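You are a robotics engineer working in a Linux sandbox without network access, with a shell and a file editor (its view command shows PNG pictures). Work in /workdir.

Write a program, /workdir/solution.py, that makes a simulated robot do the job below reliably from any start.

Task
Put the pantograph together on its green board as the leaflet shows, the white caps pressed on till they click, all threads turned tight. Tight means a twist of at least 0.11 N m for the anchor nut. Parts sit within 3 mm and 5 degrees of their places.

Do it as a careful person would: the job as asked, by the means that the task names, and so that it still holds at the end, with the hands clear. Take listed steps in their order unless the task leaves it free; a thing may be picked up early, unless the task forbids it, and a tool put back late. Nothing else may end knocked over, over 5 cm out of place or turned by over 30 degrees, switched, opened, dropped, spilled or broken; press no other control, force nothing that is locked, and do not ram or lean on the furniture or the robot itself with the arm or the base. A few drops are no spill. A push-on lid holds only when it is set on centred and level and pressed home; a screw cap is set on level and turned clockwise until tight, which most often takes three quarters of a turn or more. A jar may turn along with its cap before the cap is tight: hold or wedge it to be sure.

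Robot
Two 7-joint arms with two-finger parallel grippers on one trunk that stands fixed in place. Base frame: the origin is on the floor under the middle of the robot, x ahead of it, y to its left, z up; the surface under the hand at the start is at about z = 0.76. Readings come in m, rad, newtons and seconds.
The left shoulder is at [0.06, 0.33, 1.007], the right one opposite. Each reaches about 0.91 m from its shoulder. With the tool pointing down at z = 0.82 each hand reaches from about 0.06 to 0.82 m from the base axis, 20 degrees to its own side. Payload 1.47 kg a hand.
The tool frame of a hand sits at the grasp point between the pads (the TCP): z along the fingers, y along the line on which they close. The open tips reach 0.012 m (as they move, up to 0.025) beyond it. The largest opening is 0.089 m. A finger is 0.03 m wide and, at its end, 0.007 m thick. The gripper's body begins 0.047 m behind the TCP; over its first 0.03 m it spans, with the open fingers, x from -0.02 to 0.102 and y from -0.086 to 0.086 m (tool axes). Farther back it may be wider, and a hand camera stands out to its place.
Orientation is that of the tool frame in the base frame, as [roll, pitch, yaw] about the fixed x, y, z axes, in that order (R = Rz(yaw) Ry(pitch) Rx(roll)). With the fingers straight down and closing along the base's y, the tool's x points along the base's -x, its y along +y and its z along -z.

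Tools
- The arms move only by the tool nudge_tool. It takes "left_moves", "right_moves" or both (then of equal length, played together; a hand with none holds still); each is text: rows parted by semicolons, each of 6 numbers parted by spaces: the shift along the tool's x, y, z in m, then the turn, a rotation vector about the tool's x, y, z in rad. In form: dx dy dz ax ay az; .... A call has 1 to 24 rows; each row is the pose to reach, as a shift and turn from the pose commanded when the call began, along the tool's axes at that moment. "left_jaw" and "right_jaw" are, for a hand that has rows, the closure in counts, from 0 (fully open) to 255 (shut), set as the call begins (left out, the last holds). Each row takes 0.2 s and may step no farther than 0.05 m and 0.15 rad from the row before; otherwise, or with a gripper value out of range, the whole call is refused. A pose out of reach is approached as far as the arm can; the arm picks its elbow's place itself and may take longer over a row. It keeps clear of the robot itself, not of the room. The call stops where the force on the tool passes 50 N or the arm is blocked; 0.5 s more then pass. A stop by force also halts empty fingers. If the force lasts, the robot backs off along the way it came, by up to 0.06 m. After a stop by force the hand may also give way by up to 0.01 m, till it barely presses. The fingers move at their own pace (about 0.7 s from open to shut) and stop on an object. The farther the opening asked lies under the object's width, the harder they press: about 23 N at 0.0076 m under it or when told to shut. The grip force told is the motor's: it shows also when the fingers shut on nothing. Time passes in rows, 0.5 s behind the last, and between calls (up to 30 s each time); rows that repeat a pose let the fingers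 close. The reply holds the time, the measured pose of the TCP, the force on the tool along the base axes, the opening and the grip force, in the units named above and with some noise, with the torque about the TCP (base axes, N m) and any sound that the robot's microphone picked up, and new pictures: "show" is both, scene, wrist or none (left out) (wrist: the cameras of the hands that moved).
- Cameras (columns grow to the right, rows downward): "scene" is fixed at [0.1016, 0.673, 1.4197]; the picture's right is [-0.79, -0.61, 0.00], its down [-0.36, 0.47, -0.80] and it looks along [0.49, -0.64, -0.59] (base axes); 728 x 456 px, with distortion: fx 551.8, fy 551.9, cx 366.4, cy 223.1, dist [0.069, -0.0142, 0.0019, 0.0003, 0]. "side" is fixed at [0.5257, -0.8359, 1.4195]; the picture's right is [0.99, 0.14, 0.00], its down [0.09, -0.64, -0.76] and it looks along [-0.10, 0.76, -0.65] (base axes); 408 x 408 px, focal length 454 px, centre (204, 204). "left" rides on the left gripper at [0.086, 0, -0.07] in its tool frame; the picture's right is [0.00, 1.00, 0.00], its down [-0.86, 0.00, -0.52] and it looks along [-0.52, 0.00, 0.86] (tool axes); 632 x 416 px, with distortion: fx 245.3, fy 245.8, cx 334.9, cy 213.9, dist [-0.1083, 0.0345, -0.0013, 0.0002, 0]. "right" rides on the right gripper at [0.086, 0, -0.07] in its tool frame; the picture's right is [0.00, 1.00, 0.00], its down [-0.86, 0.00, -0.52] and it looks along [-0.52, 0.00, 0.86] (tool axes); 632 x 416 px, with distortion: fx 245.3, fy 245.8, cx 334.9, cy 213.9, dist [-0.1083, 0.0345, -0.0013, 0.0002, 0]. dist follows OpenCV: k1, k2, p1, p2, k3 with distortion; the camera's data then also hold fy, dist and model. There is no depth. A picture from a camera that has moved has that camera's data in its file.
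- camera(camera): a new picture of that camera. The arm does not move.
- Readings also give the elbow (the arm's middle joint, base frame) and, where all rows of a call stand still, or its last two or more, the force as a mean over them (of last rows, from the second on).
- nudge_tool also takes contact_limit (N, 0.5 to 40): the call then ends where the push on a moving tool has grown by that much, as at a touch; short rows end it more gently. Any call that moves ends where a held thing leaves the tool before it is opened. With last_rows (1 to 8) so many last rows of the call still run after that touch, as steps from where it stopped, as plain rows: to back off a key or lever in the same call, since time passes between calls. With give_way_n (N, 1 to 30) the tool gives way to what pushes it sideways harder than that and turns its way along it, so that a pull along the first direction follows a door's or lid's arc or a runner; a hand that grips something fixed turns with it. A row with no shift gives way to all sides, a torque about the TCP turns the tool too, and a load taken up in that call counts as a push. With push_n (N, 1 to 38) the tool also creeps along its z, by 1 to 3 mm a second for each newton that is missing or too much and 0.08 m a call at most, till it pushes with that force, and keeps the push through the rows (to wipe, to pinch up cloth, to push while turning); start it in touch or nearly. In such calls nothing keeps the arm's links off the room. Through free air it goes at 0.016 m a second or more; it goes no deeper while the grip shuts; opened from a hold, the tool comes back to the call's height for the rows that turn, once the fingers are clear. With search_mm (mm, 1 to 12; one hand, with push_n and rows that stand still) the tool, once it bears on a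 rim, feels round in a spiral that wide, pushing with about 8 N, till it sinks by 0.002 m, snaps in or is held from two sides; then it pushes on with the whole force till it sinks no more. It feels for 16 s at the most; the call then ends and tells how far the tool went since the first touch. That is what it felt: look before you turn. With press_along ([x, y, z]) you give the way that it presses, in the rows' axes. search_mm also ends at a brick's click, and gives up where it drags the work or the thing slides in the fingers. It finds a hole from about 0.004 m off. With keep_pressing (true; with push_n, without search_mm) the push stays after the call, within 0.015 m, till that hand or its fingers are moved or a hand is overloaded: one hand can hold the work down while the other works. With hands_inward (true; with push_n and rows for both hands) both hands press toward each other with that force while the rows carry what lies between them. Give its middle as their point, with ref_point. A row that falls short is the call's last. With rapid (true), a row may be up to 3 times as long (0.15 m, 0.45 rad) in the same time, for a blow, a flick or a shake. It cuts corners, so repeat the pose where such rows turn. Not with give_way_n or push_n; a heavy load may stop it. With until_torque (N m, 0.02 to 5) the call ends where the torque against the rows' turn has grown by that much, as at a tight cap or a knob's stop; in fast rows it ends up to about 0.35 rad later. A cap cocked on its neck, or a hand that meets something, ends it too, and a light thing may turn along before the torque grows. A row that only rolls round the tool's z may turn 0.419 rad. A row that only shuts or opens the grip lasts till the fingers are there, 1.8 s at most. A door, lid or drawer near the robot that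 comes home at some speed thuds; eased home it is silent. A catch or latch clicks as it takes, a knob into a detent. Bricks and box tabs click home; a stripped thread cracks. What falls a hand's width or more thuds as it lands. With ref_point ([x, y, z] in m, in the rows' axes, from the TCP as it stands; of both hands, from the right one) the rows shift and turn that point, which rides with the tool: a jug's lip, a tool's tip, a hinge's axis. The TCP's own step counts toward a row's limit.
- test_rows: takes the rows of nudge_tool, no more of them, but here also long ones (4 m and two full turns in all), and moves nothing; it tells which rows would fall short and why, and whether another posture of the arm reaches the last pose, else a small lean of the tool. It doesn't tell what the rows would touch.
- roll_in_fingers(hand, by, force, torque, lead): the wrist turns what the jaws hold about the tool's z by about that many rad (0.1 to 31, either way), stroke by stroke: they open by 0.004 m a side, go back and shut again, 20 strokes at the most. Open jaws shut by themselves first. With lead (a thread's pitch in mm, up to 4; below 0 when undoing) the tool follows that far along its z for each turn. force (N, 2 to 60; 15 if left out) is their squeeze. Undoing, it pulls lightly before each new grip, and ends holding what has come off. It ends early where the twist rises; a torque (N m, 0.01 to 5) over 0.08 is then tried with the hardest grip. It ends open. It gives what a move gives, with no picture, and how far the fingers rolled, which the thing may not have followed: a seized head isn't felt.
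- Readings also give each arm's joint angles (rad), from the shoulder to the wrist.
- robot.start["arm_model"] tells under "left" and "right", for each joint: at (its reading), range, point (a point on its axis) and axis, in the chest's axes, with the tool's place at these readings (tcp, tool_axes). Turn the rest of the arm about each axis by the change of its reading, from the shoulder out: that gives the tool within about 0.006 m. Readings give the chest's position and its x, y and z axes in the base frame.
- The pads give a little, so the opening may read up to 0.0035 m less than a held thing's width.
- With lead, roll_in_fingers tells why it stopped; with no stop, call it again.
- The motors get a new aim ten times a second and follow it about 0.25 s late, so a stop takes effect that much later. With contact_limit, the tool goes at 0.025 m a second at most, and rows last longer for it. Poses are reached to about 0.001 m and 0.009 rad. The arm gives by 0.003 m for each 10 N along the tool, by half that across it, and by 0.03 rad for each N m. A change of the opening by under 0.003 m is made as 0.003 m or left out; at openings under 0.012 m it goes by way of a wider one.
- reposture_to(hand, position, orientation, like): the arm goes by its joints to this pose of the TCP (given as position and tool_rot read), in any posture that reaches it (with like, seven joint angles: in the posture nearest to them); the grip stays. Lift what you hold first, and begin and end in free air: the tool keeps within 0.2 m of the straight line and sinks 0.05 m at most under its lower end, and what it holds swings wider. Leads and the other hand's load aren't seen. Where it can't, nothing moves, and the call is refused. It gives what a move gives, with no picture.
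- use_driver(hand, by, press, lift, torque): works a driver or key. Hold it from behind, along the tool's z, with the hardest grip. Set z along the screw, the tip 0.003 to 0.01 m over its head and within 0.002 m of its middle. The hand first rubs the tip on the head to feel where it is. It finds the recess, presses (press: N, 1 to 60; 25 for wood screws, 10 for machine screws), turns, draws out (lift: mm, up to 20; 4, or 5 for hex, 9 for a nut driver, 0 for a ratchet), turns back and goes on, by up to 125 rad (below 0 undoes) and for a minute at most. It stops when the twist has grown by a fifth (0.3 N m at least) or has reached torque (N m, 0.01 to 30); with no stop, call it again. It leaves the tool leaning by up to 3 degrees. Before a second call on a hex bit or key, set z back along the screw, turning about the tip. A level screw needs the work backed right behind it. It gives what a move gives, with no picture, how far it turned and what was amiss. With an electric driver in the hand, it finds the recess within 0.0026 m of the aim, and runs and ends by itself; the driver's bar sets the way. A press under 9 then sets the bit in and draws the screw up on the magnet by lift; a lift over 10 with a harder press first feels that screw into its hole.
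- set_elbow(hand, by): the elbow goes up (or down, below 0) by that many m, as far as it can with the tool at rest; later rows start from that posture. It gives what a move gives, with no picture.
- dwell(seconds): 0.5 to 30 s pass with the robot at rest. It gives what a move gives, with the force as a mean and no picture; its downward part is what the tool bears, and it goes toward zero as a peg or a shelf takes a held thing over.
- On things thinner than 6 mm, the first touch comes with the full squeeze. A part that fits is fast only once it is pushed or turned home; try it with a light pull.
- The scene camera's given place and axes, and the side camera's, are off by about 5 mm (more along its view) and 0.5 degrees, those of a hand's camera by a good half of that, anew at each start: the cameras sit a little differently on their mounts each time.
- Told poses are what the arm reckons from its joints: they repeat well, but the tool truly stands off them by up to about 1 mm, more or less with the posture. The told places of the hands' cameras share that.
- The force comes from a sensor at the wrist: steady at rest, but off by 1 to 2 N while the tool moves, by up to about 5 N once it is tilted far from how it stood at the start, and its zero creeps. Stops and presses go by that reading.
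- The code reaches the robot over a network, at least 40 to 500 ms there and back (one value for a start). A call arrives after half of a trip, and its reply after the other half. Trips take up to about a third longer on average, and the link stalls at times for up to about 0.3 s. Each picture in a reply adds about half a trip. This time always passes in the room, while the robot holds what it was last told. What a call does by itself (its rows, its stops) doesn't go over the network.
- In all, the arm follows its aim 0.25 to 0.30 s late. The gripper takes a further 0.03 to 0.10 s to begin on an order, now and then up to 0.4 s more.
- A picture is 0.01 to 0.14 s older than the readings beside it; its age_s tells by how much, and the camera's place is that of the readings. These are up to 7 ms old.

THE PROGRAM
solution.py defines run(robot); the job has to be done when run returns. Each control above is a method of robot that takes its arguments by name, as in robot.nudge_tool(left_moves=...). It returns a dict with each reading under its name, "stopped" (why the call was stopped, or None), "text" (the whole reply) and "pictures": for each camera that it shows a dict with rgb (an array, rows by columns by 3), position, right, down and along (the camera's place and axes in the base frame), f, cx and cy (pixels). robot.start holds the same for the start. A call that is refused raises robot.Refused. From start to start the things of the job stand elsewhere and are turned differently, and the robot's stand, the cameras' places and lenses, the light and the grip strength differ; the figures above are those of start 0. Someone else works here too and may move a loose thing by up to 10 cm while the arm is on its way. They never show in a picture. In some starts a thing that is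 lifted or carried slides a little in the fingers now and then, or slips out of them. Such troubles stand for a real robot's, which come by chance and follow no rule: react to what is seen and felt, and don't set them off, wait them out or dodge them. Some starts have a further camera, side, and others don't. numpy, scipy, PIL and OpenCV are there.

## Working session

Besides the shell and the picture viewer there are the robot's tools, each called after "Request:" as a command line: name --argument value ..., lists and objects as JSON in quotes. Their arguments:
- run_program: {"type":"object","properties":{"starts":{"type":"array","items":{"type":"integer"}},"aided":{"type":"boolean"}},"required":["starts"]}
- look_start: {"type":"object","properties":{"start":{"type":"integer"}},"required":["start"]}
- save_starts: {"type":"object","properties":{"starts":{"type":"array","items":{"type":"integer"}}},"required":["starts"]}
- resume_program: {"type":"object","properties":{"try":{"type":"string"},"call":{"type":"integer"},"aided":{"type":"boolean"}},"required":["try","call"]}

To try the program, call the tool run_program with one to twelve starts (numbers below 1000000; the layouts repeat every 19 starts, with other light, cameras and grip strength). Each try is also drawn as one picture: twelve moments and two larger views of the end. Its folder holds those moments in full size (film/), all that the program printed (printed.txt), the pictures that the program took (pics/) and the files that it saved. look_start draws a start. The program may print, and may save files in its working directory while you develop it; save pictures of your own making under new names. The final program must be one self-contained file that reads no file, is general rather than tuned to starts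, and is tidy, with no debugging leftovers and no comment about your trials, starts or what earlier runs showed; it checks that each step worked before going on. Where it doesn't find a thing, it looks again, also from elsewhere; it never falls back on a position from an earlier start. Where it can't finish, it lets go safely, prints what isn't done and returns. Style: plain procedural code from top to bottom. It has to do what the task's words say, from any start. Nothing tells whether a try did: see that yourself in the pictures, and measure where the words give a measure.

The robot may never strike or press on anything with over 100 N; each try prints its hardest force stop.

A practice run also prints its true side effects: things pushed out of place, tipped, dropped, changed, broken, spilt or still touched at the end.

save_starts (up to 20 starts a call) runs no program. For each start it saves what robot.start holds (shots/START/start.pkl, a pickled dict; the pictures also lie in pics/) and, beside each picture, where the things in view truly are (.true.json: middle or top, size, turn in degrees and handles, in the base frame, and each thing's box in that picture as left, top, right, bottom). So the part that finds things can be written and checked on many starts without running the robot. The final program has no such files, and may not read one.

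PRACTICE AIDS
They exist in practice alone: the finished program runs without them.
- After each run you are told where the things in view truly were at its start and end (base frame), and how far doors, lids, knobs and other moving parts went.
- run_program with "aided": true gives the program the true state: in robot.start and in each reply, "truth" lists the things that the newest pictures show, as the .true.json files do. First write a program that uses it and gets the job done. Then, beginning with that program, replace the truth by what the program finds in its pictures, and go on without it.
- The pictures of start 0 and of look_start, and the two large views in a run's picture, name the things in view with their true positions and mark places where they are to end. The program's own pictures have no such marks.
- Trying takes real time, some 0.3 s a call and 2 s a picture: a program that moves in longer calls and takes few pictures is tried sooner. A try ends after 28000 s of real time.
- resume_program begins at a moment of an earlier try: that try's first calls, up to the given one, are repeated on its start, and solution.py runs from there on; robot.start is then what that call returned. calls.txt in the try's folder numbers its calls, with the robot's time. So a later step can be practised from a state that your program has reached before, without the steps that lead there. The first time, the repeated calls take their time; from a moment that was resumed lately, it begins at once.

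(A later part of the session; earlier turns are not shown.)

Request:
run_program --starts '[152,153,154,155,156,157,158,159,160,161,162,163]' --aided false

```text
start 152: the program ran to its end; ended at 1625 s after 355 calls; force stops 0; side effects: none; picture: runs/062_start152/film.png
truly, at the start (base frame, m): setting board middle [0.588, -0.025, 0.778], turned -91.0 degrees; pivot foot middle [0.654, -0.432, 0.778], turned 52.0 degrees; pivot foot middle [0.555, -0.394, 0.782], turned -88.0 degrees; pivot foot middle [0.563, -0.325, 0.782], turned 91.0 degrees; tracer foot middle [0.695, -0.282, 0.782], turned 74.0 degrees; long arm middle [0.579, 0.363, 0.776], turned -2.0 degrees; long arm middle [0.577, 0.313, 0.776], turned -2.0 degrees; short arm middle [0.576, 0.263, 0.776], turned -2.0 degrees; short arm middle [0.575, 0.213, 0.776], turned -2.0 degrees; lead holder middle [0.624, -0.274, 0.773], turned 8.0 degrees; ring weight middle [0.596, -0.377, 0.771], turned 175.0 degrees; pivot cap middle [0.592, -0.213, 0.77], turned 93.0 degrees; pivot cap middle [0.448, -0.304, 0.772], turned 22.0 degrees; pivot cap middle [0.535, -0.261, 0.772], turned 90.0 degrees; pivot cap middle [0.484, -0.347, 0.772], turned 88.0 degrees; anchor nut middle [0.54, -0.209, 0.77], turned -1.0 degrees
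truly, at the end (base frame, m): setting board middle [0.587, -0.024, 0.778], turned -91.0 degrees; pivot foot middle [0.588, -0.089, 0.783], turned 103.0 degrees; pivot foot middle [0.67, -0.025, 0.783], turned 82.0 degrees; pivot foot middle [0.591, 0.041, 0.783], turned 114.0 degrees; tracer foot middle [0.51, -0.023, 0.783], turned 94.0 degrees; long arm middle [0.588, -0.089, 0.788], turned 38.0 degrees; long arm middle [0.591, 0.042, 0.783], turned -40.0 degrees; short arm middle [0.55, 0.009, 0.788], turned 38.0 degrees; short arm middle [0.549, -0.055, 0.783], turned -40.0 degrees; lead holder middle [0.507, -0.152, 0.798], turned 88.0 degrees; ring weight middle [0.507, -0.152, 0.813], turned -159.0 degrees; pivot cap middle [0.51, -0.023, 0.798], turned -146.0 degrees; pivot cap middle [0.67, -0.026, 0.798], turned 75.0 degrees; pivot cap middle [0.591, 0.041, 0.798], turned 114.0 degrees; pivot cap middle [0.588, -0.089, 0.798], turned 78.0 degrees; anchor nut middle [0.513, 0.108, 0.792], turned -20.0 degrees
The pantograph is put together.

start 153: the program ran to its end; ended at 1520 s after 367 calls; force stops 0; side effects: none; picture: runs/062_start153/film.png
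truly, at the start (base frame, m): setting board middle [0.581, -0.076, 0.778], turned -90.0 degrees; pivot foot middle [0.636, -0.338, 0.782], turned 151.0 degrees; pivot foot middle [0.459, -0.443, 0.782], turned -30.0 degrees; pivot foot middle [0.542, -0.439, 0.782], turned 18.0 degrees; tracer foot middle [0.68, -0.412, 0.782], turned 171.0 degrees; long arm middle [0.569, 0.308, 0.776], turned 3.0 degrees; long arm middle [0.572, 0.258, 0.776], turned 3.0 degrees; short arm middle [0.574, 0.208, 0.776], turned 3.0 degrees; short arm middle [0.576, 0.158, 0.776], turned 3.0 degrees; lead holder middle [0.433, -0.317, 0.771], turned -82.0 degrees; ring weight middle [0.584, -0.293, 0.771], turned -167.0 degrees; pivot cap middle [0.511, -0.328, 0.772], turned 162.0 degrees; pivot cap middle [0.581, -0.482, 0.766], turned -101.0 degrees; pivot cap middle [0.705, -0.31, 0.772], turned -30.0 degrees; pivot cap middle [0.458, -0.263, 0.77], turned -145.0 degrees; anchor nut middle [0.58, -0.401, 0.772], turned 179.0 degrees
truly, at the end (base frame, m): setting board middle [0.581, -0.076, 0.778], turned -90.0 degrees; pivot foot middle [0.664, -0.075, 0.783], turned -177.0 degrees; pivot foot middle [0.583, -0.011, 0.783], turned 24.0 degrees; pivot foot middle [0.584, -0.141, 0.783], turned 50.0 degrees; tracer foot middle [0.504, -0.077, 0.783], turned -158.0 degrees; long arm middle [0.585, -0.141, 0.788], turned -140.0 degrees; long arm middle [0.583, -0.011, 0.783], turned -39.0 degrees; short arm middle [0.543, -0.044, 0.788], turned 39.0 degrees; short arm middle [0.544, -0.109, 0.783], turned -39.0 degrees; lead holder middle [0.505, -0.206, 0.798], turned 79.0 degrees; ring weight middle [0.505, -0.206, 0.813], turned -155.0 degrees; pivot cap middle [0.664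, -0.075, 0.798], turned 171.0 degrees; pivot cap middle [0.504, -0.077, 0.798], turned 8.0 degrees; pivot cap middle [0.583, -0.011, 0.798], turned 0.0 degrees; pivot cap middle [0.584, -0.141, 0.798], turned 136.0 degrees; parts board middle [0.575, -0.37, 0.773], turned -90.0 degrees
The pantograph is put together.

start 154: the program ran to its end; ended at 1382 s after 326 calls; force stops 0; side effects: none; picture: runs/062_start154/film.png
truly, at the start (base frame, m): setting board middle [0.495, -0.027, 0.778], turned -88.0 degrees; pivot foot middle [0.461, -0.225, 0.782], turned 120.0 degrees; pivot foot middle [0.508, -0.228, 0.782], turned 116.0 degrees; pivot foot middle [0.525, -0.287, 0.782], turned 57.0 degrees; tracer foot middle [0.608, -0.251, 0.782], turned 149.0 degrees; long arm middle [0.531, 0.351, 0.776], turned -2.0 degrees; long arm middle [0.529, 0.301, 0.776], turned -2.0 degrees; short arm middle [0.527, 0.251, 0.776], turned -2.0 degrees; short arm middle [0.525, 0.201, 0.776], turned -2.0 degrees; lead holder middle [0.64, -0.412, 0.773], turned -109.0 degrees; ring weight middle [0.562, -0.355, 0.771], turned -84.0 degrees; pivot cap middle [0.42, -0.433, 0.766], turned 158.0 degrees; pivot cap middle [0.405, -0.29, 0.772], turned 93.0 degrees; pivot cap middle [0.568, -0.416, 0.772], turned 12.0 degrees; pivot cap middle [0.412, -0.235, 0.772], turned -155.0 degrees; anchor nut middle [0.444, -0.389, 0.772], turned -128.0 degrees
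truly, at the end (base frame, m): setting board middle [0.495, -0.028, 0.778], turned -88.0 degrees; pivot foot middle [0.496, 0.037, 0.783], turned 150.0 degrees; pivot foot middle [0.578, -0.025, 0.783], turned 134.0 degrees; pivot foot middle [0.5, -0.093, 0.783], turned 81.0 degrees; tracer foot middle [0.419, -0.03, 0.783], turned -169.0 degrees; long arm middle [0.5, -0.092, 0.788], turned 41.0 degrees; long arm middle [0.496, 0.037, 0.783], turned -37.0 degrees; short arm middle [0.458, 0.004, 0.788], turned 41.0 degrees; short arm middle [0.46, -0.062, 0.783], turned -37.0 degrees; lead holder middle [0.423, -0.16, 0.798], turned 145.0 degrees; ring weight middle [0.422, -0.161, 0.813], turned -43.0 degrees; pivot cap middle [0.5, -0.093, 0.798], turned -89.0 degrees; pivot cap middle [0.578, -0.025, 0.798], turned 108.0 degrees; pivot cap middle [0.419, -0.03, 0.798], turned 63.0 degrees; pivot cap middle [0.496, 0.037, 0.798], turned -126.0 degrees; anchor nut middle [0.414, 0.1, 0.792], turned -67.0 degrees
The pantograph is put together.

start 155: the program ran to its end; ended at 1757 s after 395 calls; force stops 0; side effects: none; picture: runs/062_start155/film.png
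truly, at the start (base frame, m): setting board middle [0.58, -0.08, 0.778], turned -90.0 degrees; pivot foot middle [0.597, -0.483, 0.776], turned 166.0 degrees; pivot foot middle [0.519, -0.484, 0.776], turned -126.0 degrees; pivot foot middle [0.429, -0.352, 0.779], turned -94.0 degrees; tracer foot middle [0.567, -0.328, 0.782], turned 115.0 degrees; long arm middle [0.57, 0.301, 0.776], turned 4.0 degrees; long arm middle [0.574, 0.251, 0.776], turned 4.0 degrees; short arm middle [0.578, 0.202, 0.776], turned 4.0 degrees; short arm middle [0.582, 0.152, 0.776], turned 4.0 degrees; lead holder middle [0.584, -0.376, 0.773], turned 63.0 degrees; ring weight middle [0.678, -0.437, 0.771], turned 112.0 degrees; pivot cap middle [0.652, -0.312, 0.772], turned 112.0 degrees; pivot cap middle [0.441, -0.438, 0.772], turned -138.0 degrees; pivot cap middle [0.459, -0.29, 0.772], turned 120.0 degrees; pivot cap middle [0.533, -0.403, 0.772], turned -13.0 degrees; anchor nut middle [0.529, -0.263, 0.769], turned -119.0 degrees
truly, at the end (base frame, m): setting board middle [0.58, -0.08, 0.778], turned -90.0 degrees; pivot foot middle [0.583, -0.015, 0.783], turned -153.0 degrees; pivot foot middle [0.583, -0.144, 0.783], turned -88.0 degrees; pivot foot middle [0.663, -0.079, 0.783], turned 43.0 degrees; tracer foot middle [0.503, -0.08, 0.783], turned 161.0 degrees; long arm middle [0.583, -0.144, 0.788], turned -141.0 degrees; long arm middle [0.583, -0.015, 0.783], turned -39.0 degrees; short arm middle [0.543, -0.112, 0.783], turned -39.0 degrees; short arm middle [0.543, -0.048, 0.788], turned 39.0 degrees; lead holder middle [0.503, -0.209, 0.798], turned -71.0 degrees; ring weight middle [0.504, -0.209, 0.813], turned 137.0 degrees; pivot cap middle [0.663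, -0.079, 0.798], turned -158.0 degrees; pivot cap middle [0.503, -0.08, 0.798], turned -89.0 degrees; pivot cap middle [0.583, -0.015, 0.798], turned 143.0 degrees; pivot cap middle [0.583, -0.144, 0.798], turned 4.0 degrees; anchor nut middle [0.503, 0.05, 0.792], turned -170.0 degrees
foot tracer: a part slipped out of the right hand
The pantograph is put together.

start 156: the program ran to its end; ended at 1488 s after 352 calls; force stops 0; side effects: none; picture: runs/062_start156/film.png
truly, at the start (base frame, m): setting board middle [0.654, 0.027, 0.778], turned -89.0 degrees; pivot foot middle [0.768, -0.268, 0.782], turned -100.0 degrees; pivot foot middle [0.528, -0.266, 0.778], turned 120.0 degrees; pivot foot middle [0.611, -0.173, 0.782], turned -141.0 degrees; tracer foot middle [0.753, -0.314, 0.782], turned 104.0 degrees; long arm middle [0.651, 0.394, 0.776], turned 0.0 degrees; long arm middle [0.651, 0.344, 0.776], turned 0.0 degrees; short arm middle [0.651, 0.294, 0.776], turned 0.0 degrees; short arm middle [0.651, 0.244, 0.776], turned 0.0 degrees; lead holder middle [0.566, -0.329, 0.773], turned 34.0 degrees; ring weight middle [0.801, -0.208, 0.771], turned 61.0 degrees; pivot cap middle [0.631, -0.363, 0.772], turned 1.0 degrees; pivot cap middle [0.558, -0.182, 0.772], turned 162.0 degrees; pivot cap middle [0.645, -0.217, 0.772], turned -96.0 degrees; pivot cap middle [0.709, -0.189, 0.772], turned -137.0 degrees; anchor nut middle [0.694, -0.251, 0.772], turned -100.0 degrees
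truly, at the end (base frame, m): setting board middle [0.654, 0.028, 0.778], turned -89.0 degrees; pivot foot middle [0.737, 0.03, 0.783], turned -65.0 degrees; pivot foot middle [0.656, 0.094, 0.783], turned 121.0 degrees; pivot foot middle [0.659, -0.037, 0.783], turned -118.0 degrees; tracer foot middle [0.578, 0.027, 0.783], turned 143.0 degrees; long arm middle [0.656, 0.094, 0.783], turned -38.0 degrees; long arm middle [0.659, -0.037, 0.788], turned 41.0 degrees; short arm middle [0.618, -0.005, 0.783], turned -38.0 degrees; short arm middle [0.617, 0.06, 0.788], turned 40.0 degrees; lead holder middle [0.581, -0.103, 0.798], turned 153.0 degrees; ring weight middle [0.581, -0.103, 0.813], turned 82.0 degrees; pivot cap middle [0.578, 0.027, 0.798], turned 38.0 degrees; pivot cap middle [0.659, -0.037, 0.798], turned 177.0 degrees; pivot cap middle [0.737, 0.03, 0.798], turned -90.0 degrees; pivot cap middle [0.656, 0.094, 0.798], turned -116.0 degrees; anchor nut middle [0.575, 0.157, 0.792], turned -59.0 degrees
foot tracer: a tracer is not where it was seen
The pantograph is put together.

start 157: the program ran to its end; ended at 1993 s after 437 calls; force stops 0; side effects: none; picture: runs/062_start157/film.png
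truly, at the start (base frame, m): setting board middle [0.676, -0.02, 0.778], turned -91.0 degrees; pivot foot middle [0.683, -0.245, 0.782], turned 121.0 degrees; pivot foot middle [0.694, -0.394, 0.782], turned -47.0 degrees; pivot foot middle [0.835, -0.292, 0.771], turned -90.0 degrees; tracer foot middle [0.552, -0.416, 0.782], turned 57.0 degrees; long arm middle [0.665, 0.35, 0.776], turned 5.0 degrees; long arm middle [0.669, 0.3, 0.776], turned 5.0 degrees; short arm middle [0.673, 0.251, 0.776], turned 5.0 degrees; short arm middle [0.677, 0.201, 0.776], turned 5.0 degrees; lead holder middle [0.77, -0.343, 0.773], turned -105.0 degrees; ring weight middle [0.673, -0.335, 0.771], turned -14.0 degrees; pivot cap middle [0.82, -0.21, 0.766], turned -119.0 degrees; pivot cap middle [0.619, -0.352, 0.772], turned 97.0 degrees; pivot cap middle [0.787, -0.39, 0.772], turned -147.0 degrees; pivot cap middle [0.558, -0.359, 0.772], turned -102.0 degrees; anchor nut middle [0.581, -0.287, 0.772], turned -175.0 degrees
truly, at the end (base frame, m): setting board middle [0.676, -0.019, 0.778], turned -91.0 degrees; pivot foot middle [0.679, 0.046, 0.783], turned 149.0 degrees; pivot foot middle [0.759, -0.02, 0.783], turned -27.0 degrees; pivot foot middle [0.678, -0.084, 0.783], turned -113.0 degrees; tracer foot middle [0.599, -0.018, 0.783], turned 99.0 degrees; long arm middle [0.679, -0.084, 0.788], turned 38.0 degrees; long arm middle [0.679, 0.046, 0.783], turned -39.0 degrees; short arm middle [0.638, -0.051, 0.783], turned -40.0 degrees; short arm middle [0.639, 0.014, 0.788], turned 39.0 degrees; lead holder middle [0.598, -0.148, 0.798], turned -123.0 degrees; ring weight middle [0.598, -0.148, 0.813], turned -9.0 degrees; pivot cap middle [0.678, -0.084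, 0.798], turned -132.0 degrees; pivot cap middle [0.599, -0.018, 0.798], turned -179.0 degrees; pivot cap middle [0.679, 0.046, 0.798], turned -119.0 degrees; pivot cap middle [0.759, -0.02, 0.798], turned -20.0 degrees; anchor nut middle [0.6, 0.112, 0.792], turned -66.0 degrees
ring: a part slipped out of the right hand
ring: a part slipped out of the right hand
The pantograph is put together.

start 158: the program ran to its end; ended at 1516 s after 366 calls; force stops 0; side effects: none; picture: runs/062_start158/film.png
truly, at the start (base frame, m): setting board middle [0.534, 0.022, 0.778], turned -94.0 degrees; pivot foot middle [0.566, -0.225, 0.782], turned -91.0 degrees; pivot foot middle [0.445, -0.207, 0.782], turned 34.0 degrees; pivot foot middle [0.622, -0.366, 0.782], turned -74.0 degrees; tracer foot middle [0.466, -0.323, 0.782], turned -130.0 degrees; long arm middle [0.511, 0.405, 0.776], turned 0.0 degrees; long arm middle [0.51, 0.355, 0.776], turned 0.0 degrees; short arm middle [0.51, 0.305, 0.776], turned 0.0 degrees; short arm middle [0.51, 0.255, 0.776], turned 0.0 degrees; lead holder middle [0.584, -0.341, 0.773], turned -24.0 degrees; ring weight middle [0.396, -0.315, 0.771], turned 80.0 degrees; pivot cap middle [0.526, -0.252, 0.772], turned 113.0 degrees; pivot cap middle [0.392, -0.237, 0.772], turned 55.0 degrees; pivot cap middle [0.671, -0.253, 0.766], turned 169.0 degrees; pivot cap middle [0.565, -0.175, 0.772], turned 28.0 degrees; anchor nut middle [0.494, -0.207, 0.772], turned -172.0 degrees
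truly, at the end (base frame, m): setting board middle [0.533, 0.023, 0.778], turned -94.0 degrees; pivot foot middle [0.54, 0.088, 0.783], turned -55.0 degrees; pivot foot middle [0.531, -0.042, 0.783], turned 42.0 degrees; pivot foot middle [0.616, 0.017, 0.783], turned 100.0 degrees; tracer foot middle [0.456, 0.028, 0.783], turned -85.0 degrees; long arm middle [0.531, -0.042, 0.788], turned 35.0 degrees; long arm middle [0.54, 0.088, 0.783], turned -43.0 degrees; short arm middle [0.498, 0.058, 0.788], turned 35.0 degrees; short arm middle [0.493, -0.007, 0.783], turned -43.0 degrees; lead holder middle [0.447, -0.101, 0.798], turned -125.0 degrees; ring weight middle [0.447, -0.101, 0.813], turned 114.0 degrees; pivot cap middle [0.531, -0.042, 0.798], turned 134.0 degrees; pivot cap middle [0.54, 0.088, 0.798], turned 91.0 degrees; pivot cap middle [0.456, 0.028, 0.798], turned -126.0 degrees; pivot cap middle [0.616, 0.017, 0.798], turned 95.0 degrees; anchor nut middle [0.465, 0.158, 0.792], turned -145.0 degrees
cap left: the fingers did not close on a cap
The pantograph is put together.

start 159: the program ran to its end; ended at 1693 s after 381 calls; force stops 0; side effects: none; picture: runs/062_start159/film.png
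truly, at the start (base frame, m): setting board middle [0.575, -0.071, 0.778], turned -92.0 degrees; pivot foot middle [0.442, -0.366, 0.782], turned 56.0 degrees; pivot foot middle [0.53, -0.439, 0.782], turned -178.0 degrees; pivot foot middle [0.489, -0.41, 0.782], turned -178.0 degrees; tracer foot middle [0.639, -0.483, 0.778], turned -79.0 degrees; long arm middle [0.575, 0.285, 0.776], turned 0.0 degrees; long arm middle [0.575, 0.235, 0.776], turned 0.0 degrees; short arm middle [0.575, 0.185, 0.776], turned 0.0 degrees; short arm middle [0.575, 0.135, 0.776], turned 0.0 degrees; lead holder middle [0.59, -0.307, 0.773], turned 27.0 degrees; ring weight middle [0.54, -0.35, 0.771], turned 107.0 degrees; pivot cap middle [0.55, -0.306, 0.772], turned -108.0 degrees; pivot cap middle [0.722, -0.346, 0.766], turned -56.0 degrees; pivot cap middle [0.689, -0.478, 0.769], turned 67.0 degrees; pivot cap middle [0.629, -0.279, 0.772], turned 32.0 degrees; anchor nut middle [0.663, -0.373, 0.772], turned 58.0 degrees
truly, at the end (base frame, m): setting board middle [0.574, -0.07, 0.778], turned -92.0 degrees; pivot foot middle [0.579, -0.006, 0.783], turned 89.0 degrees; pivot foot middle [0.575, -0.136, 0.783], turned -153.0 degrees; pivot foot middle [0.657, -0.073, 0.783], turned -70.0 degrees; tracer foot middle [0.497, -0.068, 0.783], turned -29.0 degrees; long arm middle [0.579, -0.006, 0.783], turned -41.0 degrees; long arm middle [0.575, -0.136, 0.788], turned 37.0 degrees; short arm middle [0.536, -0.102, 0.783], turned -41.0 degrees; short arm middle [0.538, -0.037, 0.788], turned 37.0 degrees; lead holder middle [0.493, -0.198, 0.798], turned -138.0 degrees; ring weight middle [0.493, -0.198, 0.813], turned 127.0 degrees; pivot cap middle [0.657, -0.073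, 0.798], turned -124.0 degrees; pivot cap middle [0.575, -0.136, 0.798], turned -60.0 degrees; pivot cap middle [0.497, -0.068, 0.798], turned 165.0 degrees; pivot cap middle [0.579, -0.006, 0.798], turned 56.0 degrees; anchor nut middle [0.501, 0.062, 0.792], turned 113.0 degrees
foot top: a part slipped out of the right hand
The pantograph is put together.

start 160: the program ran to its end; ended at 1497 s after 337 calls; force stops 0; side effects: none; picture: runs/062_start160/film.png
truly, at the start (base frame, m): setting board middle [0.529, -0.083, 0.778], turned -89.0 degrees; pivot foot middle [0.625, -0.328, 0.782], turned -15.0 degrees; pivot foot middle [0.404, -0.366, 0.782], turned 94.0 degrees; pivot foot middle [0.672, -0.286, 0.778], turned 113.0 degrees; tracer foot middle [0.566, -0.46, 0.782], turned -136.0 degrees; long arm middle [0.519, 0.286, 0.776], turned -1.0 degrees; long arm middle [0.519, 0.236, 0.776], turned -1.0 degrees; short arm middle [0.518, 0.186, 0.776], turned -1.0 degrees; short arm middle [0.517, 0.136, 0.776], turned -1.0 degrees; lead holder middle [0.475, -0.393, 0.773], turned 151.0 degrees; ring weight middle [0.619, -0.423, 0.771], turned -34.0 degrees; pivot cap middle [0.404, -0.404, 0.772], turned -128.0 degrees; pivot cap middle [0.48, -0.427, 0.772], turned -74.0 degrees; pivot cap middle [0.411, -0.312, 0.772], turned -10.0 degrees; pivot cap middle [0.645, -0.364, 0.772], turned 95.0 degrees; anchor nut middle [0.383, -0.258, 0.766], turned -68.0 degrees
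truly, at the end (base frame, m): setting board middle [0.528, -0.084, 0.778], turned -89.0 degrees; pivot foot middle [0.611, -0.082, 0.783], turned 171.0 degrees; pivot foot middle [0.532, -0.149, 0.783], turned 162.0 degrees; pivot foot middle [0.53, -0.018, 0.783], turned 104.0 degrees; tracer foot middle [0.451, -0.085, 0.783], turned -98.0 degrees; long arm middle [0.532, -0.148, 0.788], turned 40.0 degrees; long arm middle [0.529, -0.018, 0.783], turned -38.0 degrees; short arm middle [0.491, -0.051, 0.788], turned 40.0 degrees; short arm middle [0.492, -0.117, 0.783], turned -38.0 degrees; lead holder middle [0.454, -0.215, 0.798], turned 116.0 degrees; ring weight middle [0.454, -0.215, 0.813], turned -16.0 degrees; pivot cap middle [0.532, -0.149, 0.798], turned -98.0 degrees; pivot cap middle [0.451, -0.085, 0.798], turned -1.0 degrees; pivot cap middle [0.53, -0.018, 0.798], turned 13.0 degrees; pivot cap middle [0.611, -0.082, 0.798], turned 160.0 degrees; anchor nut middle [0.448, 0.045, 0.792], turned 23.0 degrees
The pantograph is put together.

start 161: the program ran to its end; ended at 1724 s after 413 calls; force stops 0; side effects: none; picture: runs/062_start161/film.png
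truly, at the start (base frame, m): setting board middle [0.48, 0.067, 0.778], turned -88.0 degrees; pivot foot middle [0.33, -0.246, 0.779], turned 146.0 degrees; pivot foot middle [0.579, -0.123, 0.782], turned -177.0 degrees; pivot foot middle [0.387, -0.138, 0.782], turned 54.0 degrees; tracer foot middle [0.437, -0.137, 0.782], turned -72.0 degrees; long arm middle [0.468, 0.434, 0.776], turned 4.0 degrees; long arm middle [0.472, 0.384, 0.776], turned 4.0 degrees; short arm middle [0.475, 0.335, 0.776], turned 4.0 degrees; short arm middle [0.479, 0.285, 0.776], turned 4.0 degrees; lead holder middle [0.482, -0.271, 0.773], turned -84.0 degrees; ring weight middle [0.33, -0.19, 0.769], turned 53.0 degrees; pivot cap middle [0.505, -0.331, 0.769], turned -5.0 degrees; pivot cap middle [0.417, -0.26, 0.772], turned 25.0 degrees; pivot cap middle [0.343, -0.138, 0.772], turned -18.0 degrees; pivot cap middle [0.377, -0.292, 0.772], turned -151.0 degrees; anchor nut middle [0.438, -0.184, 0.772], turned 42.0 degrees
truly, at the end (base frame, m): setting board middle [0.48, 0.068, 0.778], turned -88.0 degrees; pivot foot middle [0.481, 0.133, 0.783], turned -178.0 degrees; pivot foot middle [0.562, 0.07, 0.783], turned -81.0 degrees; pivot foot middle [0.485, 0.003, 0.783], turned 63.0 degrees; tracer foot middle [0.403, 0.065, 0.783], turned -60.0 degrees; long arm middle [0.485, 0.003, 0.788], turned 41.0 degrees; long arm middle [0.481, 0.133, 0.783], turned -37.0 degrees; short arm middle [0.441, 0.099, 0.788], turned 41.0 degrees; short arm middle [0.444, 0.034, 0.783], turned -38.0 degrees; lead holder middle [0.407, -0.064, 0.798], turned -79.0 degrees; ring weight middle [0.407, -0.064, 0.813], turned 1.0 degrees; pivot cap middle [0.403, 0.065, 0.798], turned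 50.0 degrees; pivot cap middle [0.485, 0.003, 0.798], turned 119.0 degrees; pivot cap middle [0.562, 0.07, 0.798], turned 6.0 degrees; pivot cap middle [0.481, 0.133, 0.798], turned -112.0 degrees; anchor nut middle [0.399, 0.195, 0.792], turned 126.0 degrees
nut: a part slipped out of the right hand
The pantograph is put together.

start 162: the program ran to its end; ended at 1832 s after 429 calls; force stops 0; side effects: none; picture: runs/062_start162/film.png
truly, at the start (base frame, m): setting board middle [0.466, 0.069, 0.778], turned -93.0 degrees; pivot foot middle [0.511, -0.259, 0.782], turned -129.0 degrees; pivot foot middle [0.518, -0.303, 0.782], turned 37.0 degrees; pivot foot middle [0.378, -0.246, 0.782], turned -153.0 degrees; tracer foot middle [0.574, -0.333, 0.778], turned 85.0 degrees; long arm middle [0.46, 0.439, 0.776], turned 2.0 degrees; long arm middle [0.462, 0.389, 0.776], turned 2.0 degrees; short arm middle [0.464, 0.339, 0.776], turned 2.0 degrees; short arm middle [0.466, 0.289, 0.776], turned 2.0 degrees; lead holder middle [0.431, -0.192, 0.773], turned -161.0 degrees; ring weight middle [0.443, -0.236, 0.771], turned 149.0 degrees; pivot cap middle [0.588, -0.283, 0.772], turned 175.0 degrees; pivot cap middle [0.328, -0.283, 0.769], turned -79.0 degrees; pivot cap middle [0.586, -0.201, 0.772], turned 41.0 degrees; pivot cap middle [0.444, -0.333, 0.766], turned -132.0 degrees; anchor nut middle [0.331, -0.31, 0.767], turned 104.0 degrees
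truly, at the end (base frame, m): setting board middle [0.466, 0.069, 0.778], turned -93.0 degrees; pivot foot middle [0.467, 0.004, 0.783], turned -102.0 degrees; pivot foot middle [0.549, 0.066, 0.783], turned 31.0 degrees; pivot foot middle [0.472, 0.134, 0.783], turned -144.0 degrees; tracer foot middle [0.39, 0.072, 0.783], turned -133.0 degrees; long arm middle [0.467, 0.004, 0.788], turned 37.0 degrees; long arm middle [0.472, 0.134, 0.783], turned -42.0 degrees; short arm middle [0.431, 0.103, 0.788], turned 37.0 degrees; short arm middle [0.429, 0.038, 0.783], turned -41.0 degrees; lead holder middle [0.385, -0.057, 0.798], turned -51.0 degrees; ring weight middle [0.385, -0.057, 0.813], turned -170.0 degrees; pivot cap middle [0.549, 0.066, 0.798], turned -120.0 degrees; pivot cap middle [0.467, 0.004, 0.798], turned 13.0 degrees; pivot cap middle [0.472, 0.134, 0.798], turned 68.0 degrees; pivot cap middle [0.39, 0.072, 0.798], turned 2.0 degrees; anchor nut middle [0.395, 0.202, 0.792], turned 142.0 degrees
ring: a ring is not where it was seen
The pantograph is put together.

start 163: the program ran to its end; ended at 1980 s after 436 calls; force stops 0; side effects: none; picture: runs/062_start163/film.png
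truly, at the start (base frame, m): setting board middle [0.518, -0.022, 0.778], turned -88.0 degrees; pivot foot middle [0.568, -0.401, 0.782], turned -158.0 degrees; pivot foot middle [0.478, -0.21, 0.779], turned -54.0 degrees; pivot foot middle [0.616, -0.316, 0.782], turned -105.0 degrees; tracer foot middle [0.45, -0.434, 0.778], turned -115.0 degrees; long arm middle [0.516, 0.351, 0.776], turned 0.0 degrees; long arm middle [0.516, 0.301, 0.776], turned 0.0 degrees; short arm middle [0.516, 0.251, 0.776], turned 0.0 degrees; short arm middle [0.516, 0.201, 0.776], turned 0.0 degrees; lead holder middle [0.405, -0.386, 0.773], turned -143.0 degrees; ring weight middle [0.477, -0.357, 0.771], turned -80.0 degrees; pivot cap middle [0.41, -0.252, 0.772], turned -45.0 degrees; pivot cap middle [0.64, -0.426, 0.77], turned -70.0 degrees; pivot cap middle [0.376, -0.327, 0.769], turned -87.0 degrees; pivot cap middle [0.483, -0.292, 0.772], turned 2.0 degrees; anchor nut middle [0.519, -0.415, 0.772], turned 148.0 degrees
truly, at the end (base frame, m): setting board middle [0.517, -0.023, 0.778], turned -87.0 degrees; pivot foot middle [0.524, -0.088, 0.783], turned -118.0 degrees; pivot foot middle [0.6, -0.019, 0.783], turned -131.0 degrees; pivot foot middle [0.518, 0.042, 0.783], turned -69.0 degrees; tracer foot middle [0.44, -0.027, 0.783], turned 6.0 degrees; long arm middle [0.524, -0.087, 0.788], turned 41.0 degrees; long arm middle [0.518, 0.042, 0.783], turned -36.0 degrees; short arm middle [0.479, 0.007, 0.788], turned 42.0 degrees; short arm middle [0.482, -0.057, 0.783], turned -36.0 degrees; lead holder middle [0.447, -0.156, 0.798], turned 146.0 degrees; ring weight middle [0.447, -0.156, 0.813], turned -24.0 degrees; pivot cap middle [0.518, 0.042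, 0.798], turned -14.0 degrees; pivot cap middle [0.44, -0.026, 0.798], turned 29.0 degrees; pivot cap middle [0.524, -0.088, 0.798], turned 35.0 degrees; pivot cap middle [0.6, -0.019, 0.798], turned 30.0 degrees; anchor nut middle [0.435, 0.104, 0.792], turned -159.0 degrees
ring: a part slipped out of the right hand
The pantograph is put together.
```

```bash
cd /workdir && cat lastv.py && python3 lastv.py 062; ls runs/062_start153; ls runs/062_start153/film; cat runs/062_start153/printed.txt; grep -n -i -E 'roll_in' runs/062_start153/calls.txt | cut -c1-300
```

```text
import sys,glob,cv2,numpy as np
run=sys.argv[1]; ims=[]
for d in sorted(glob.glob(f'runs/{run}_start*')):
    f=sorted(glob.glob(d+'/pics/*.png'))[-2]
    im=cv2.resize(cv2.imread(f),(474,312)); cv2.putText(im,d.split('start')[1],(5,20),0,0.7,(255,255,255),2); ims.append(im)
while len(ims)%3: ims.append(ims[0]*0)
cv2.imwrite('v/lastv.png',np.vstack([np.hstack(ims[i:i+3]) for i in range(0,len(ims),3)]))
calls.txt
film
film.png
pics
printed.txt
solution.py
00_0s.png
01_38s.png
02_82s.png
03_124s.png
04_225s.png
05_336s.png
06_481s.png
07_667s.png
08_935s.png
09_1124s.png
10_1355s.png
11_1520s.png
The pantograph is put together.
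291:291 1123.9 s roll_in_fingers
293:293 1171.9 s roll_in_fingers
295:295 1220.0 s roll_in_fingers
297:297 1243.9 s roll_in_fingers
299:299 1256.5 s roll_in_fingers
```

View /workdir/runs/062_start153/film.png

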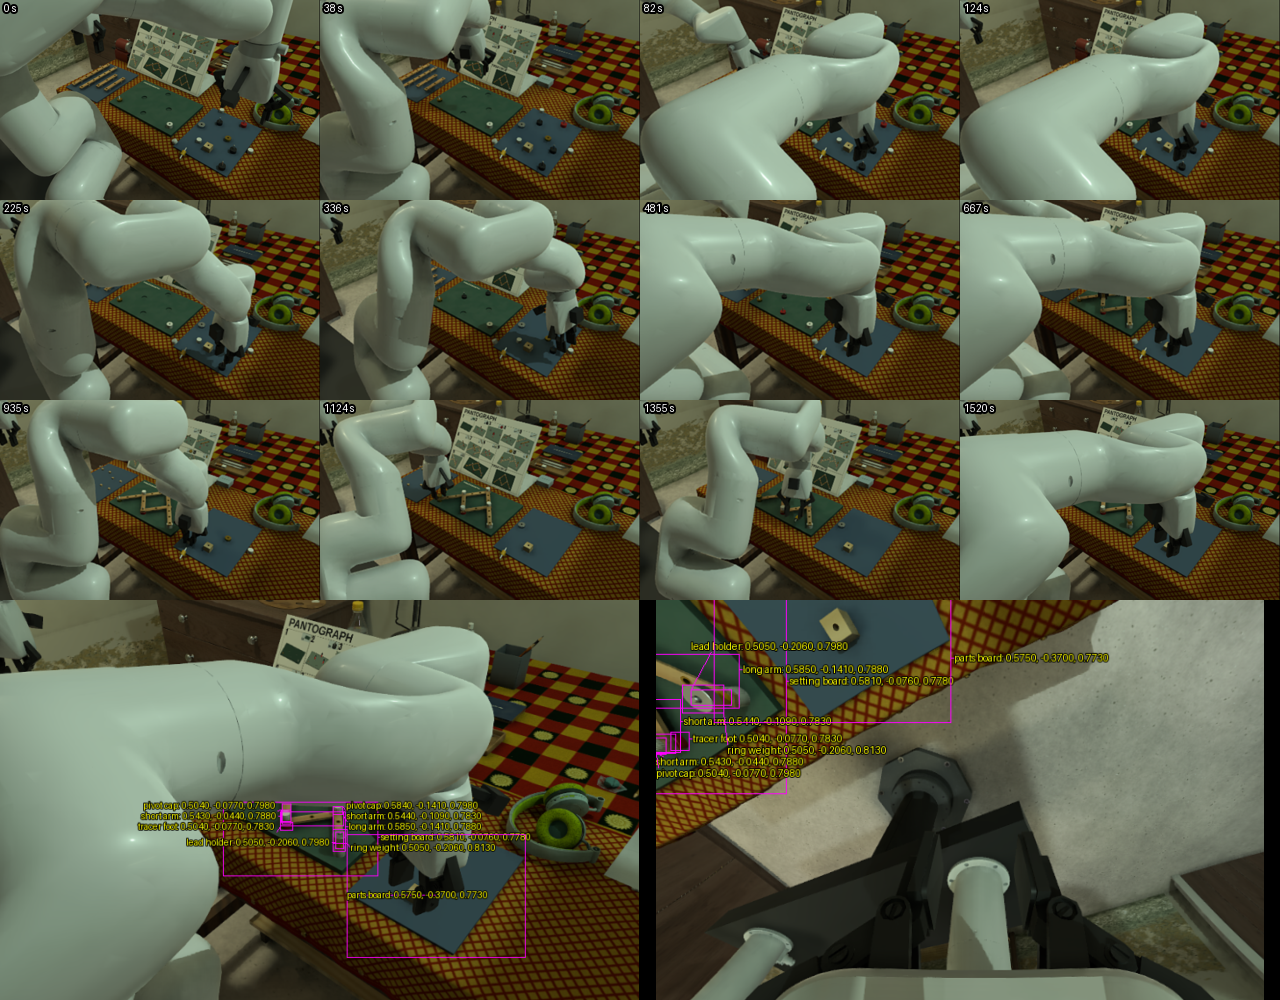

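View /workdir/v/lastv.png

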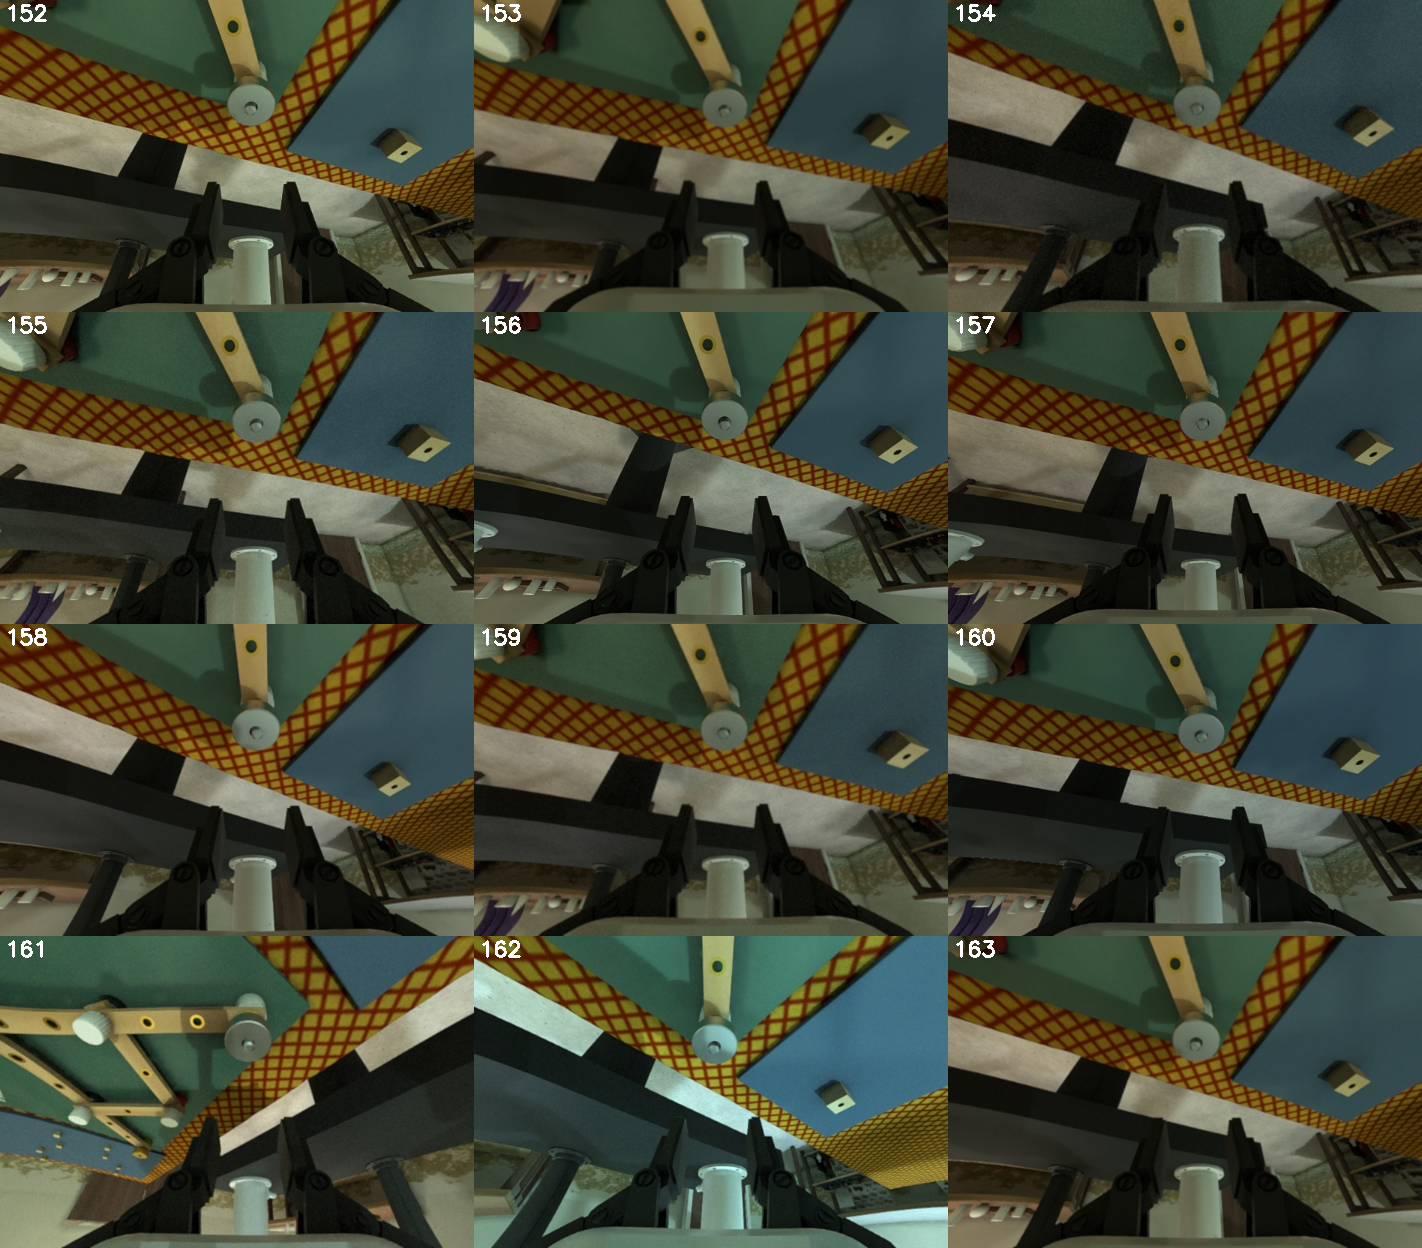

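```bash
cd /workdir && ls runs/062_start153/pics | tail -12; grep -n "def .*nut\|roll_in_fingers\|def inspect\|def check" solution.py
```

```text
411_right.json
411_right.png
413_right.json
413_right.png
414_right.json
414_right.png
419_right.json
419_right.png
420_right.json
420_right.png
421_right.json
421_right.png
1442:def inspect(part):
1802:def check_grip(view):
1915:        STATE["reply"] = STATE["robot"].roll_in_fingers(hand=hand, by=12, lead=NUT_PITCH_MM, torque=NUT_TORQUE)
```

```bash
cd /workdir && sed -n 1895,1945p solution.py; sed -n 286,312p runs/062_start153/calls.txt; python3 - <<'E'
import glob,cv2,numpy as np,json
fs=sorted(glob.glob('runs/062_start153/pics/*.png'))[-36:]
ims=[]
for f in fs:
    im=cv2.resize(cv2.imread(f),(316,208)); cv2.putText(im,f.split('/')[-1],(5,20),0,0.6,(255,255,255),2); ims.append(im)
cv2.imwrite('v/n153.png',np.vstack([np.hstack(ims[i:i+6]) for i in range(0,36,6)]))
E
```

```text
        if ease_in(hand, place[2] + min(engaged, 2 * MM + plan["drop"])) < place[2] + engaged:
            return
        rise(hand, place[2] + lead[2] + 8 * MM - tool_pose(hand)[0][2])
    raise Setback(f"the {kind} would not go on")


def press(hand, force):
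    """Press straight down where the hand is. The arm gives about its shoulder, so the aim swings that way."""
    place, axes = tool_pose(hand)
    reach = unit(place - shoulder(hand))
    above = unit(UP - reach[2] * reach)
    if not feel_down(hand, place - above * force * 1.1 * MM, axes, force, 1.25 * MM, above):
        move(hand, tool_pose(hand)[0], axes, step=5 * MM, contact_limit=force)


def tighten(plan):
    """Turn the nut between the fingers until the twist has twice running risen to the torque."""
    hand, firm = plan["hand"], 0
    place = np.r_[tool_pose(hand)[0][:2], seat("nut")[0][2] + plan["hold"][0][2] + 1.5 * MM]
    for _ in range(9):
        STATE["reply"] = STATE["robot"].roll_in_fingers(hand=hand, by=12, lead=NUT_PITCH_MM, torque=NUT_TORQUE)
        forget_aim(hand)
        stopped = STATE["reply"]["stopped"] or ""
        firm = firm + 1 if "twist" in stopped else 0
        if firm == 2 or "nothing" in stopped:
            break
        # The hand drifts and lags behind the sinking nut, so it is brought back while the fingers are open.
        move(hand, place, step=2 * MM, rest=2, contact_limit=5)
    rise(hand, 0.03)
    return firm == 2


def fasten(step, plan, middle):
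    """Tighten a nut, or press home a cap with the shut fingertips, that is on its pin. Tells whether it is fast."""
    hand, axes = plan["hand"], plan["end tool"][1]
    if STEPS[step][0] == "nut":
        place = middle - axes @ plan["hold"][0]
        travel(hand, place + UP * HOVER, axes, plan["width"] + SLACK, rest=2)
        return not feel_down(hand, place, axes, 5, step=5 * MM) and tighten(plan)
    corner = [-0.012 * np.clip(axes[2, 0] / 0.08, -1, 1), 0, tip_reach(0)]
    place = middle + UP * SHAPES["cap"][0][1] - axes @ corner
    travel(hand, place + UP * 0.012, axes, 0, rest=3)
    if feel_down(hand, place - UP * 4 * MM, axes, 3, step=MM):
        press(hand, 29)
    rise(hand, 0.03)
    # A cap that was home already does not click again.
    return STATE["clicked"] or middle[2] < seat(step)[0][2] + 0.5 * MM


def fit_part(step, plan):
    """Take a part to its seat and fasten it. Tells whether it is fast."""
286 1076.2 s nudge_tool
287 1077.7 s nudge_tool
288 1079.8 s nudge_tool
289 1082.4 s nudge_tool
290 1085.1 s nudge_tool
291 1123.9 s roll_in_fingers
292 1125.2 s nudge_tool
293 1171.9 s roll_in_fingers
294 1173.4 s nudge_tool
295 1220.0 s roll_in_fingers
296 1221.5 s nudge_tool
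297 1243.9 s roll_in_fingers
298 1245.2 s nudge_tool
299 1256.5 s roll_in_fingers
300 1258.1 s nudge_tool
301 1262.3 s nudge_tool
302 1266.2 s nudge_tool
303 1270.1 s nudge_tool
304 1275.7 s nudge_tool
305 1279.3 s nudge_tool
306 1282.8 s nudge_tool
307 1286.4 s nudge_tool
308 1289.9 s nudge_tool
309 1324.9 s nudge_tool
310 1327.8 s nudge_tool
311 1329.9 s nudge_tool
312 1331.9 s nudge_tool
```

View /workdir/v/n153.png

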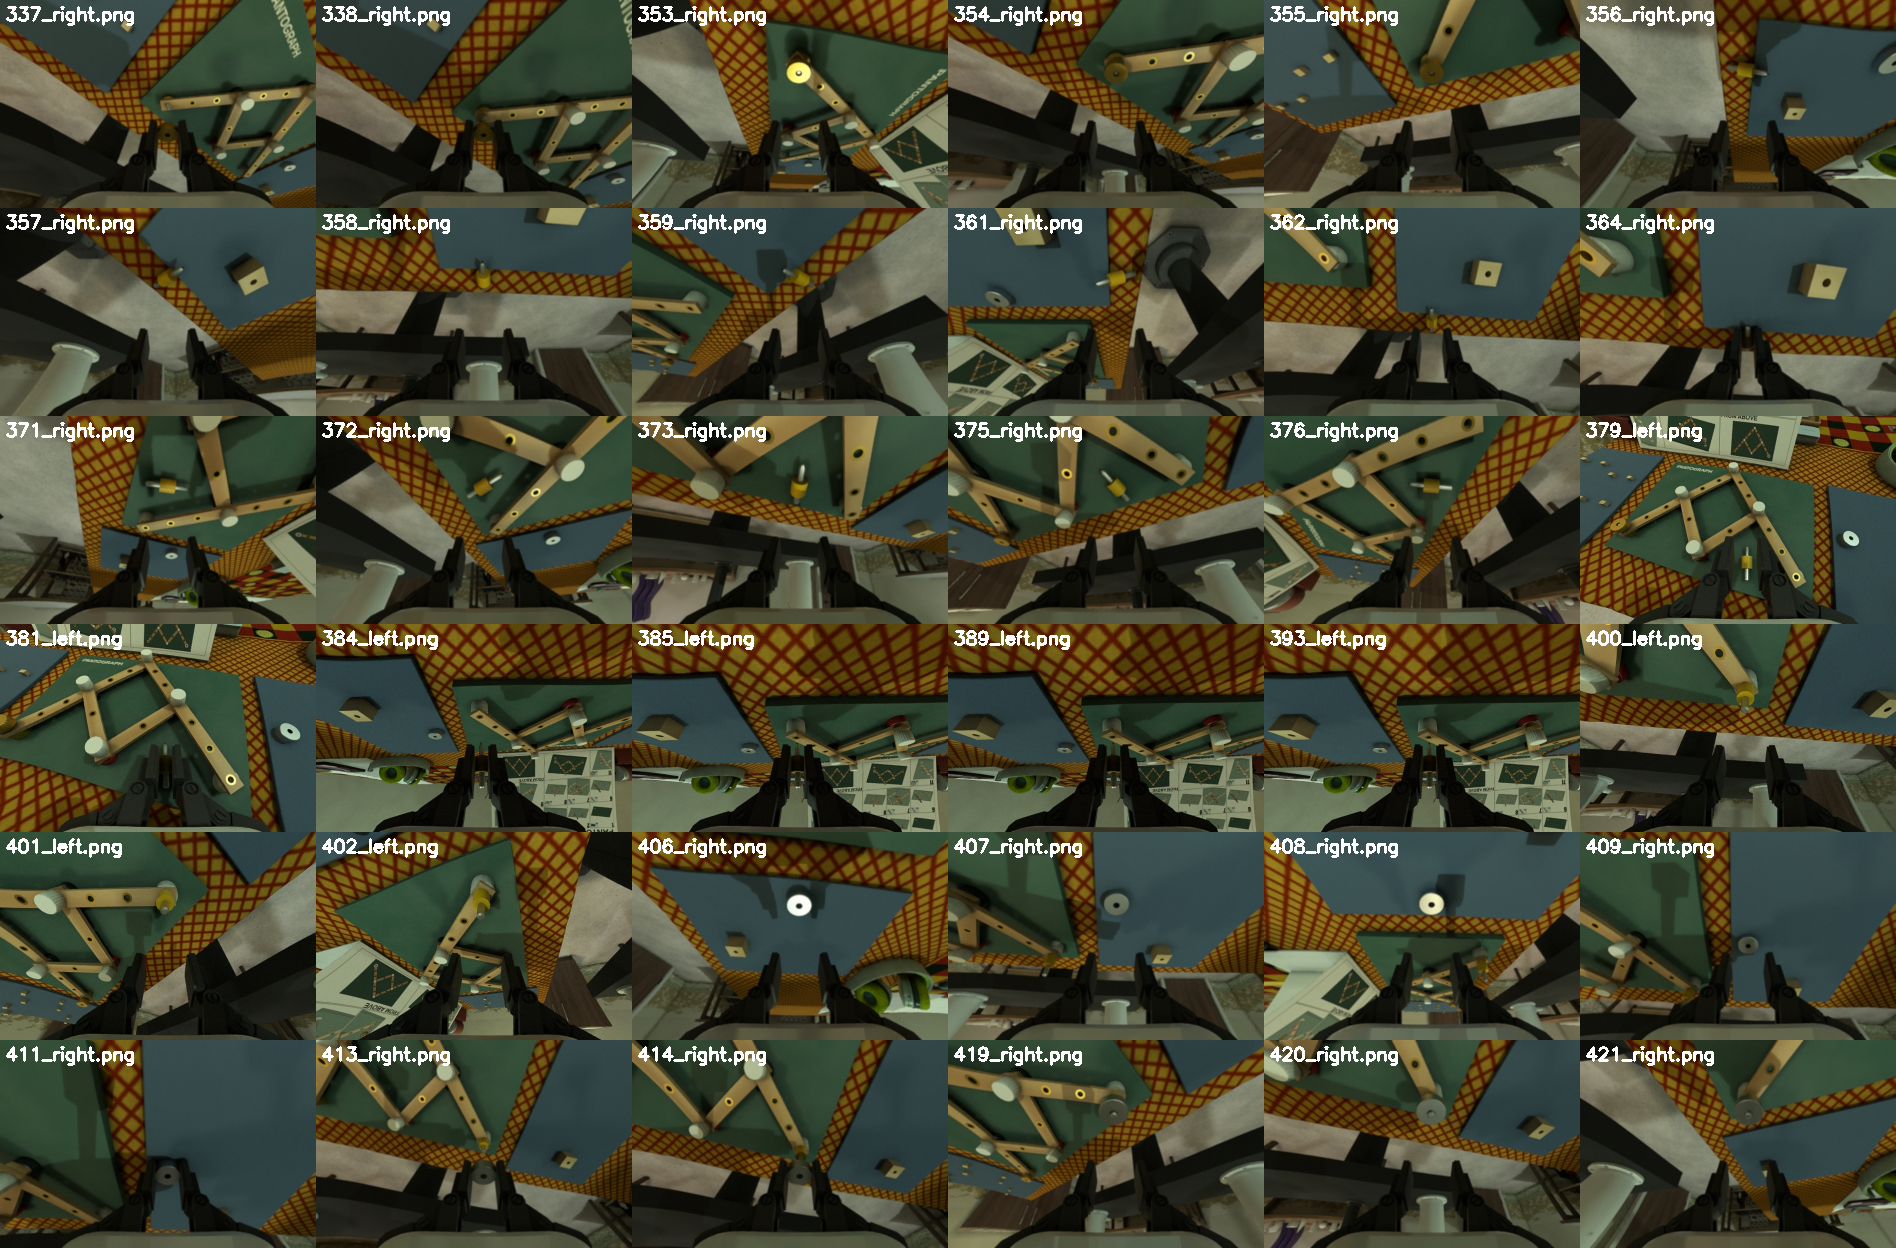

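```bash
cd /workdir && cmp solution.py runs/062_start153/solution.py && echo same && cp solution.py sol_062.py; grep -n -i -E '(#|""").*(trial|earlier run|start [0-9]|debug|todo|showed|practice)' solution.py; grep -n -E '^import|^from|print\(' solution.py
```

```text
same
7:from functools import lru_cache
8:from itertools import product
10:import cv2
11:import numpy as np
12:from scipy import ndimage
13:from scipy.spatial.transform import Rotation
66:        print(setback)
1221:        print(f"The {hand} arm keeps its posture: {refusal}")
2060:            print(f"{step}: {setback}")
2084:    print(f"Not done: {', '.join(left)}." if left else "The pantograph is put together.")
```

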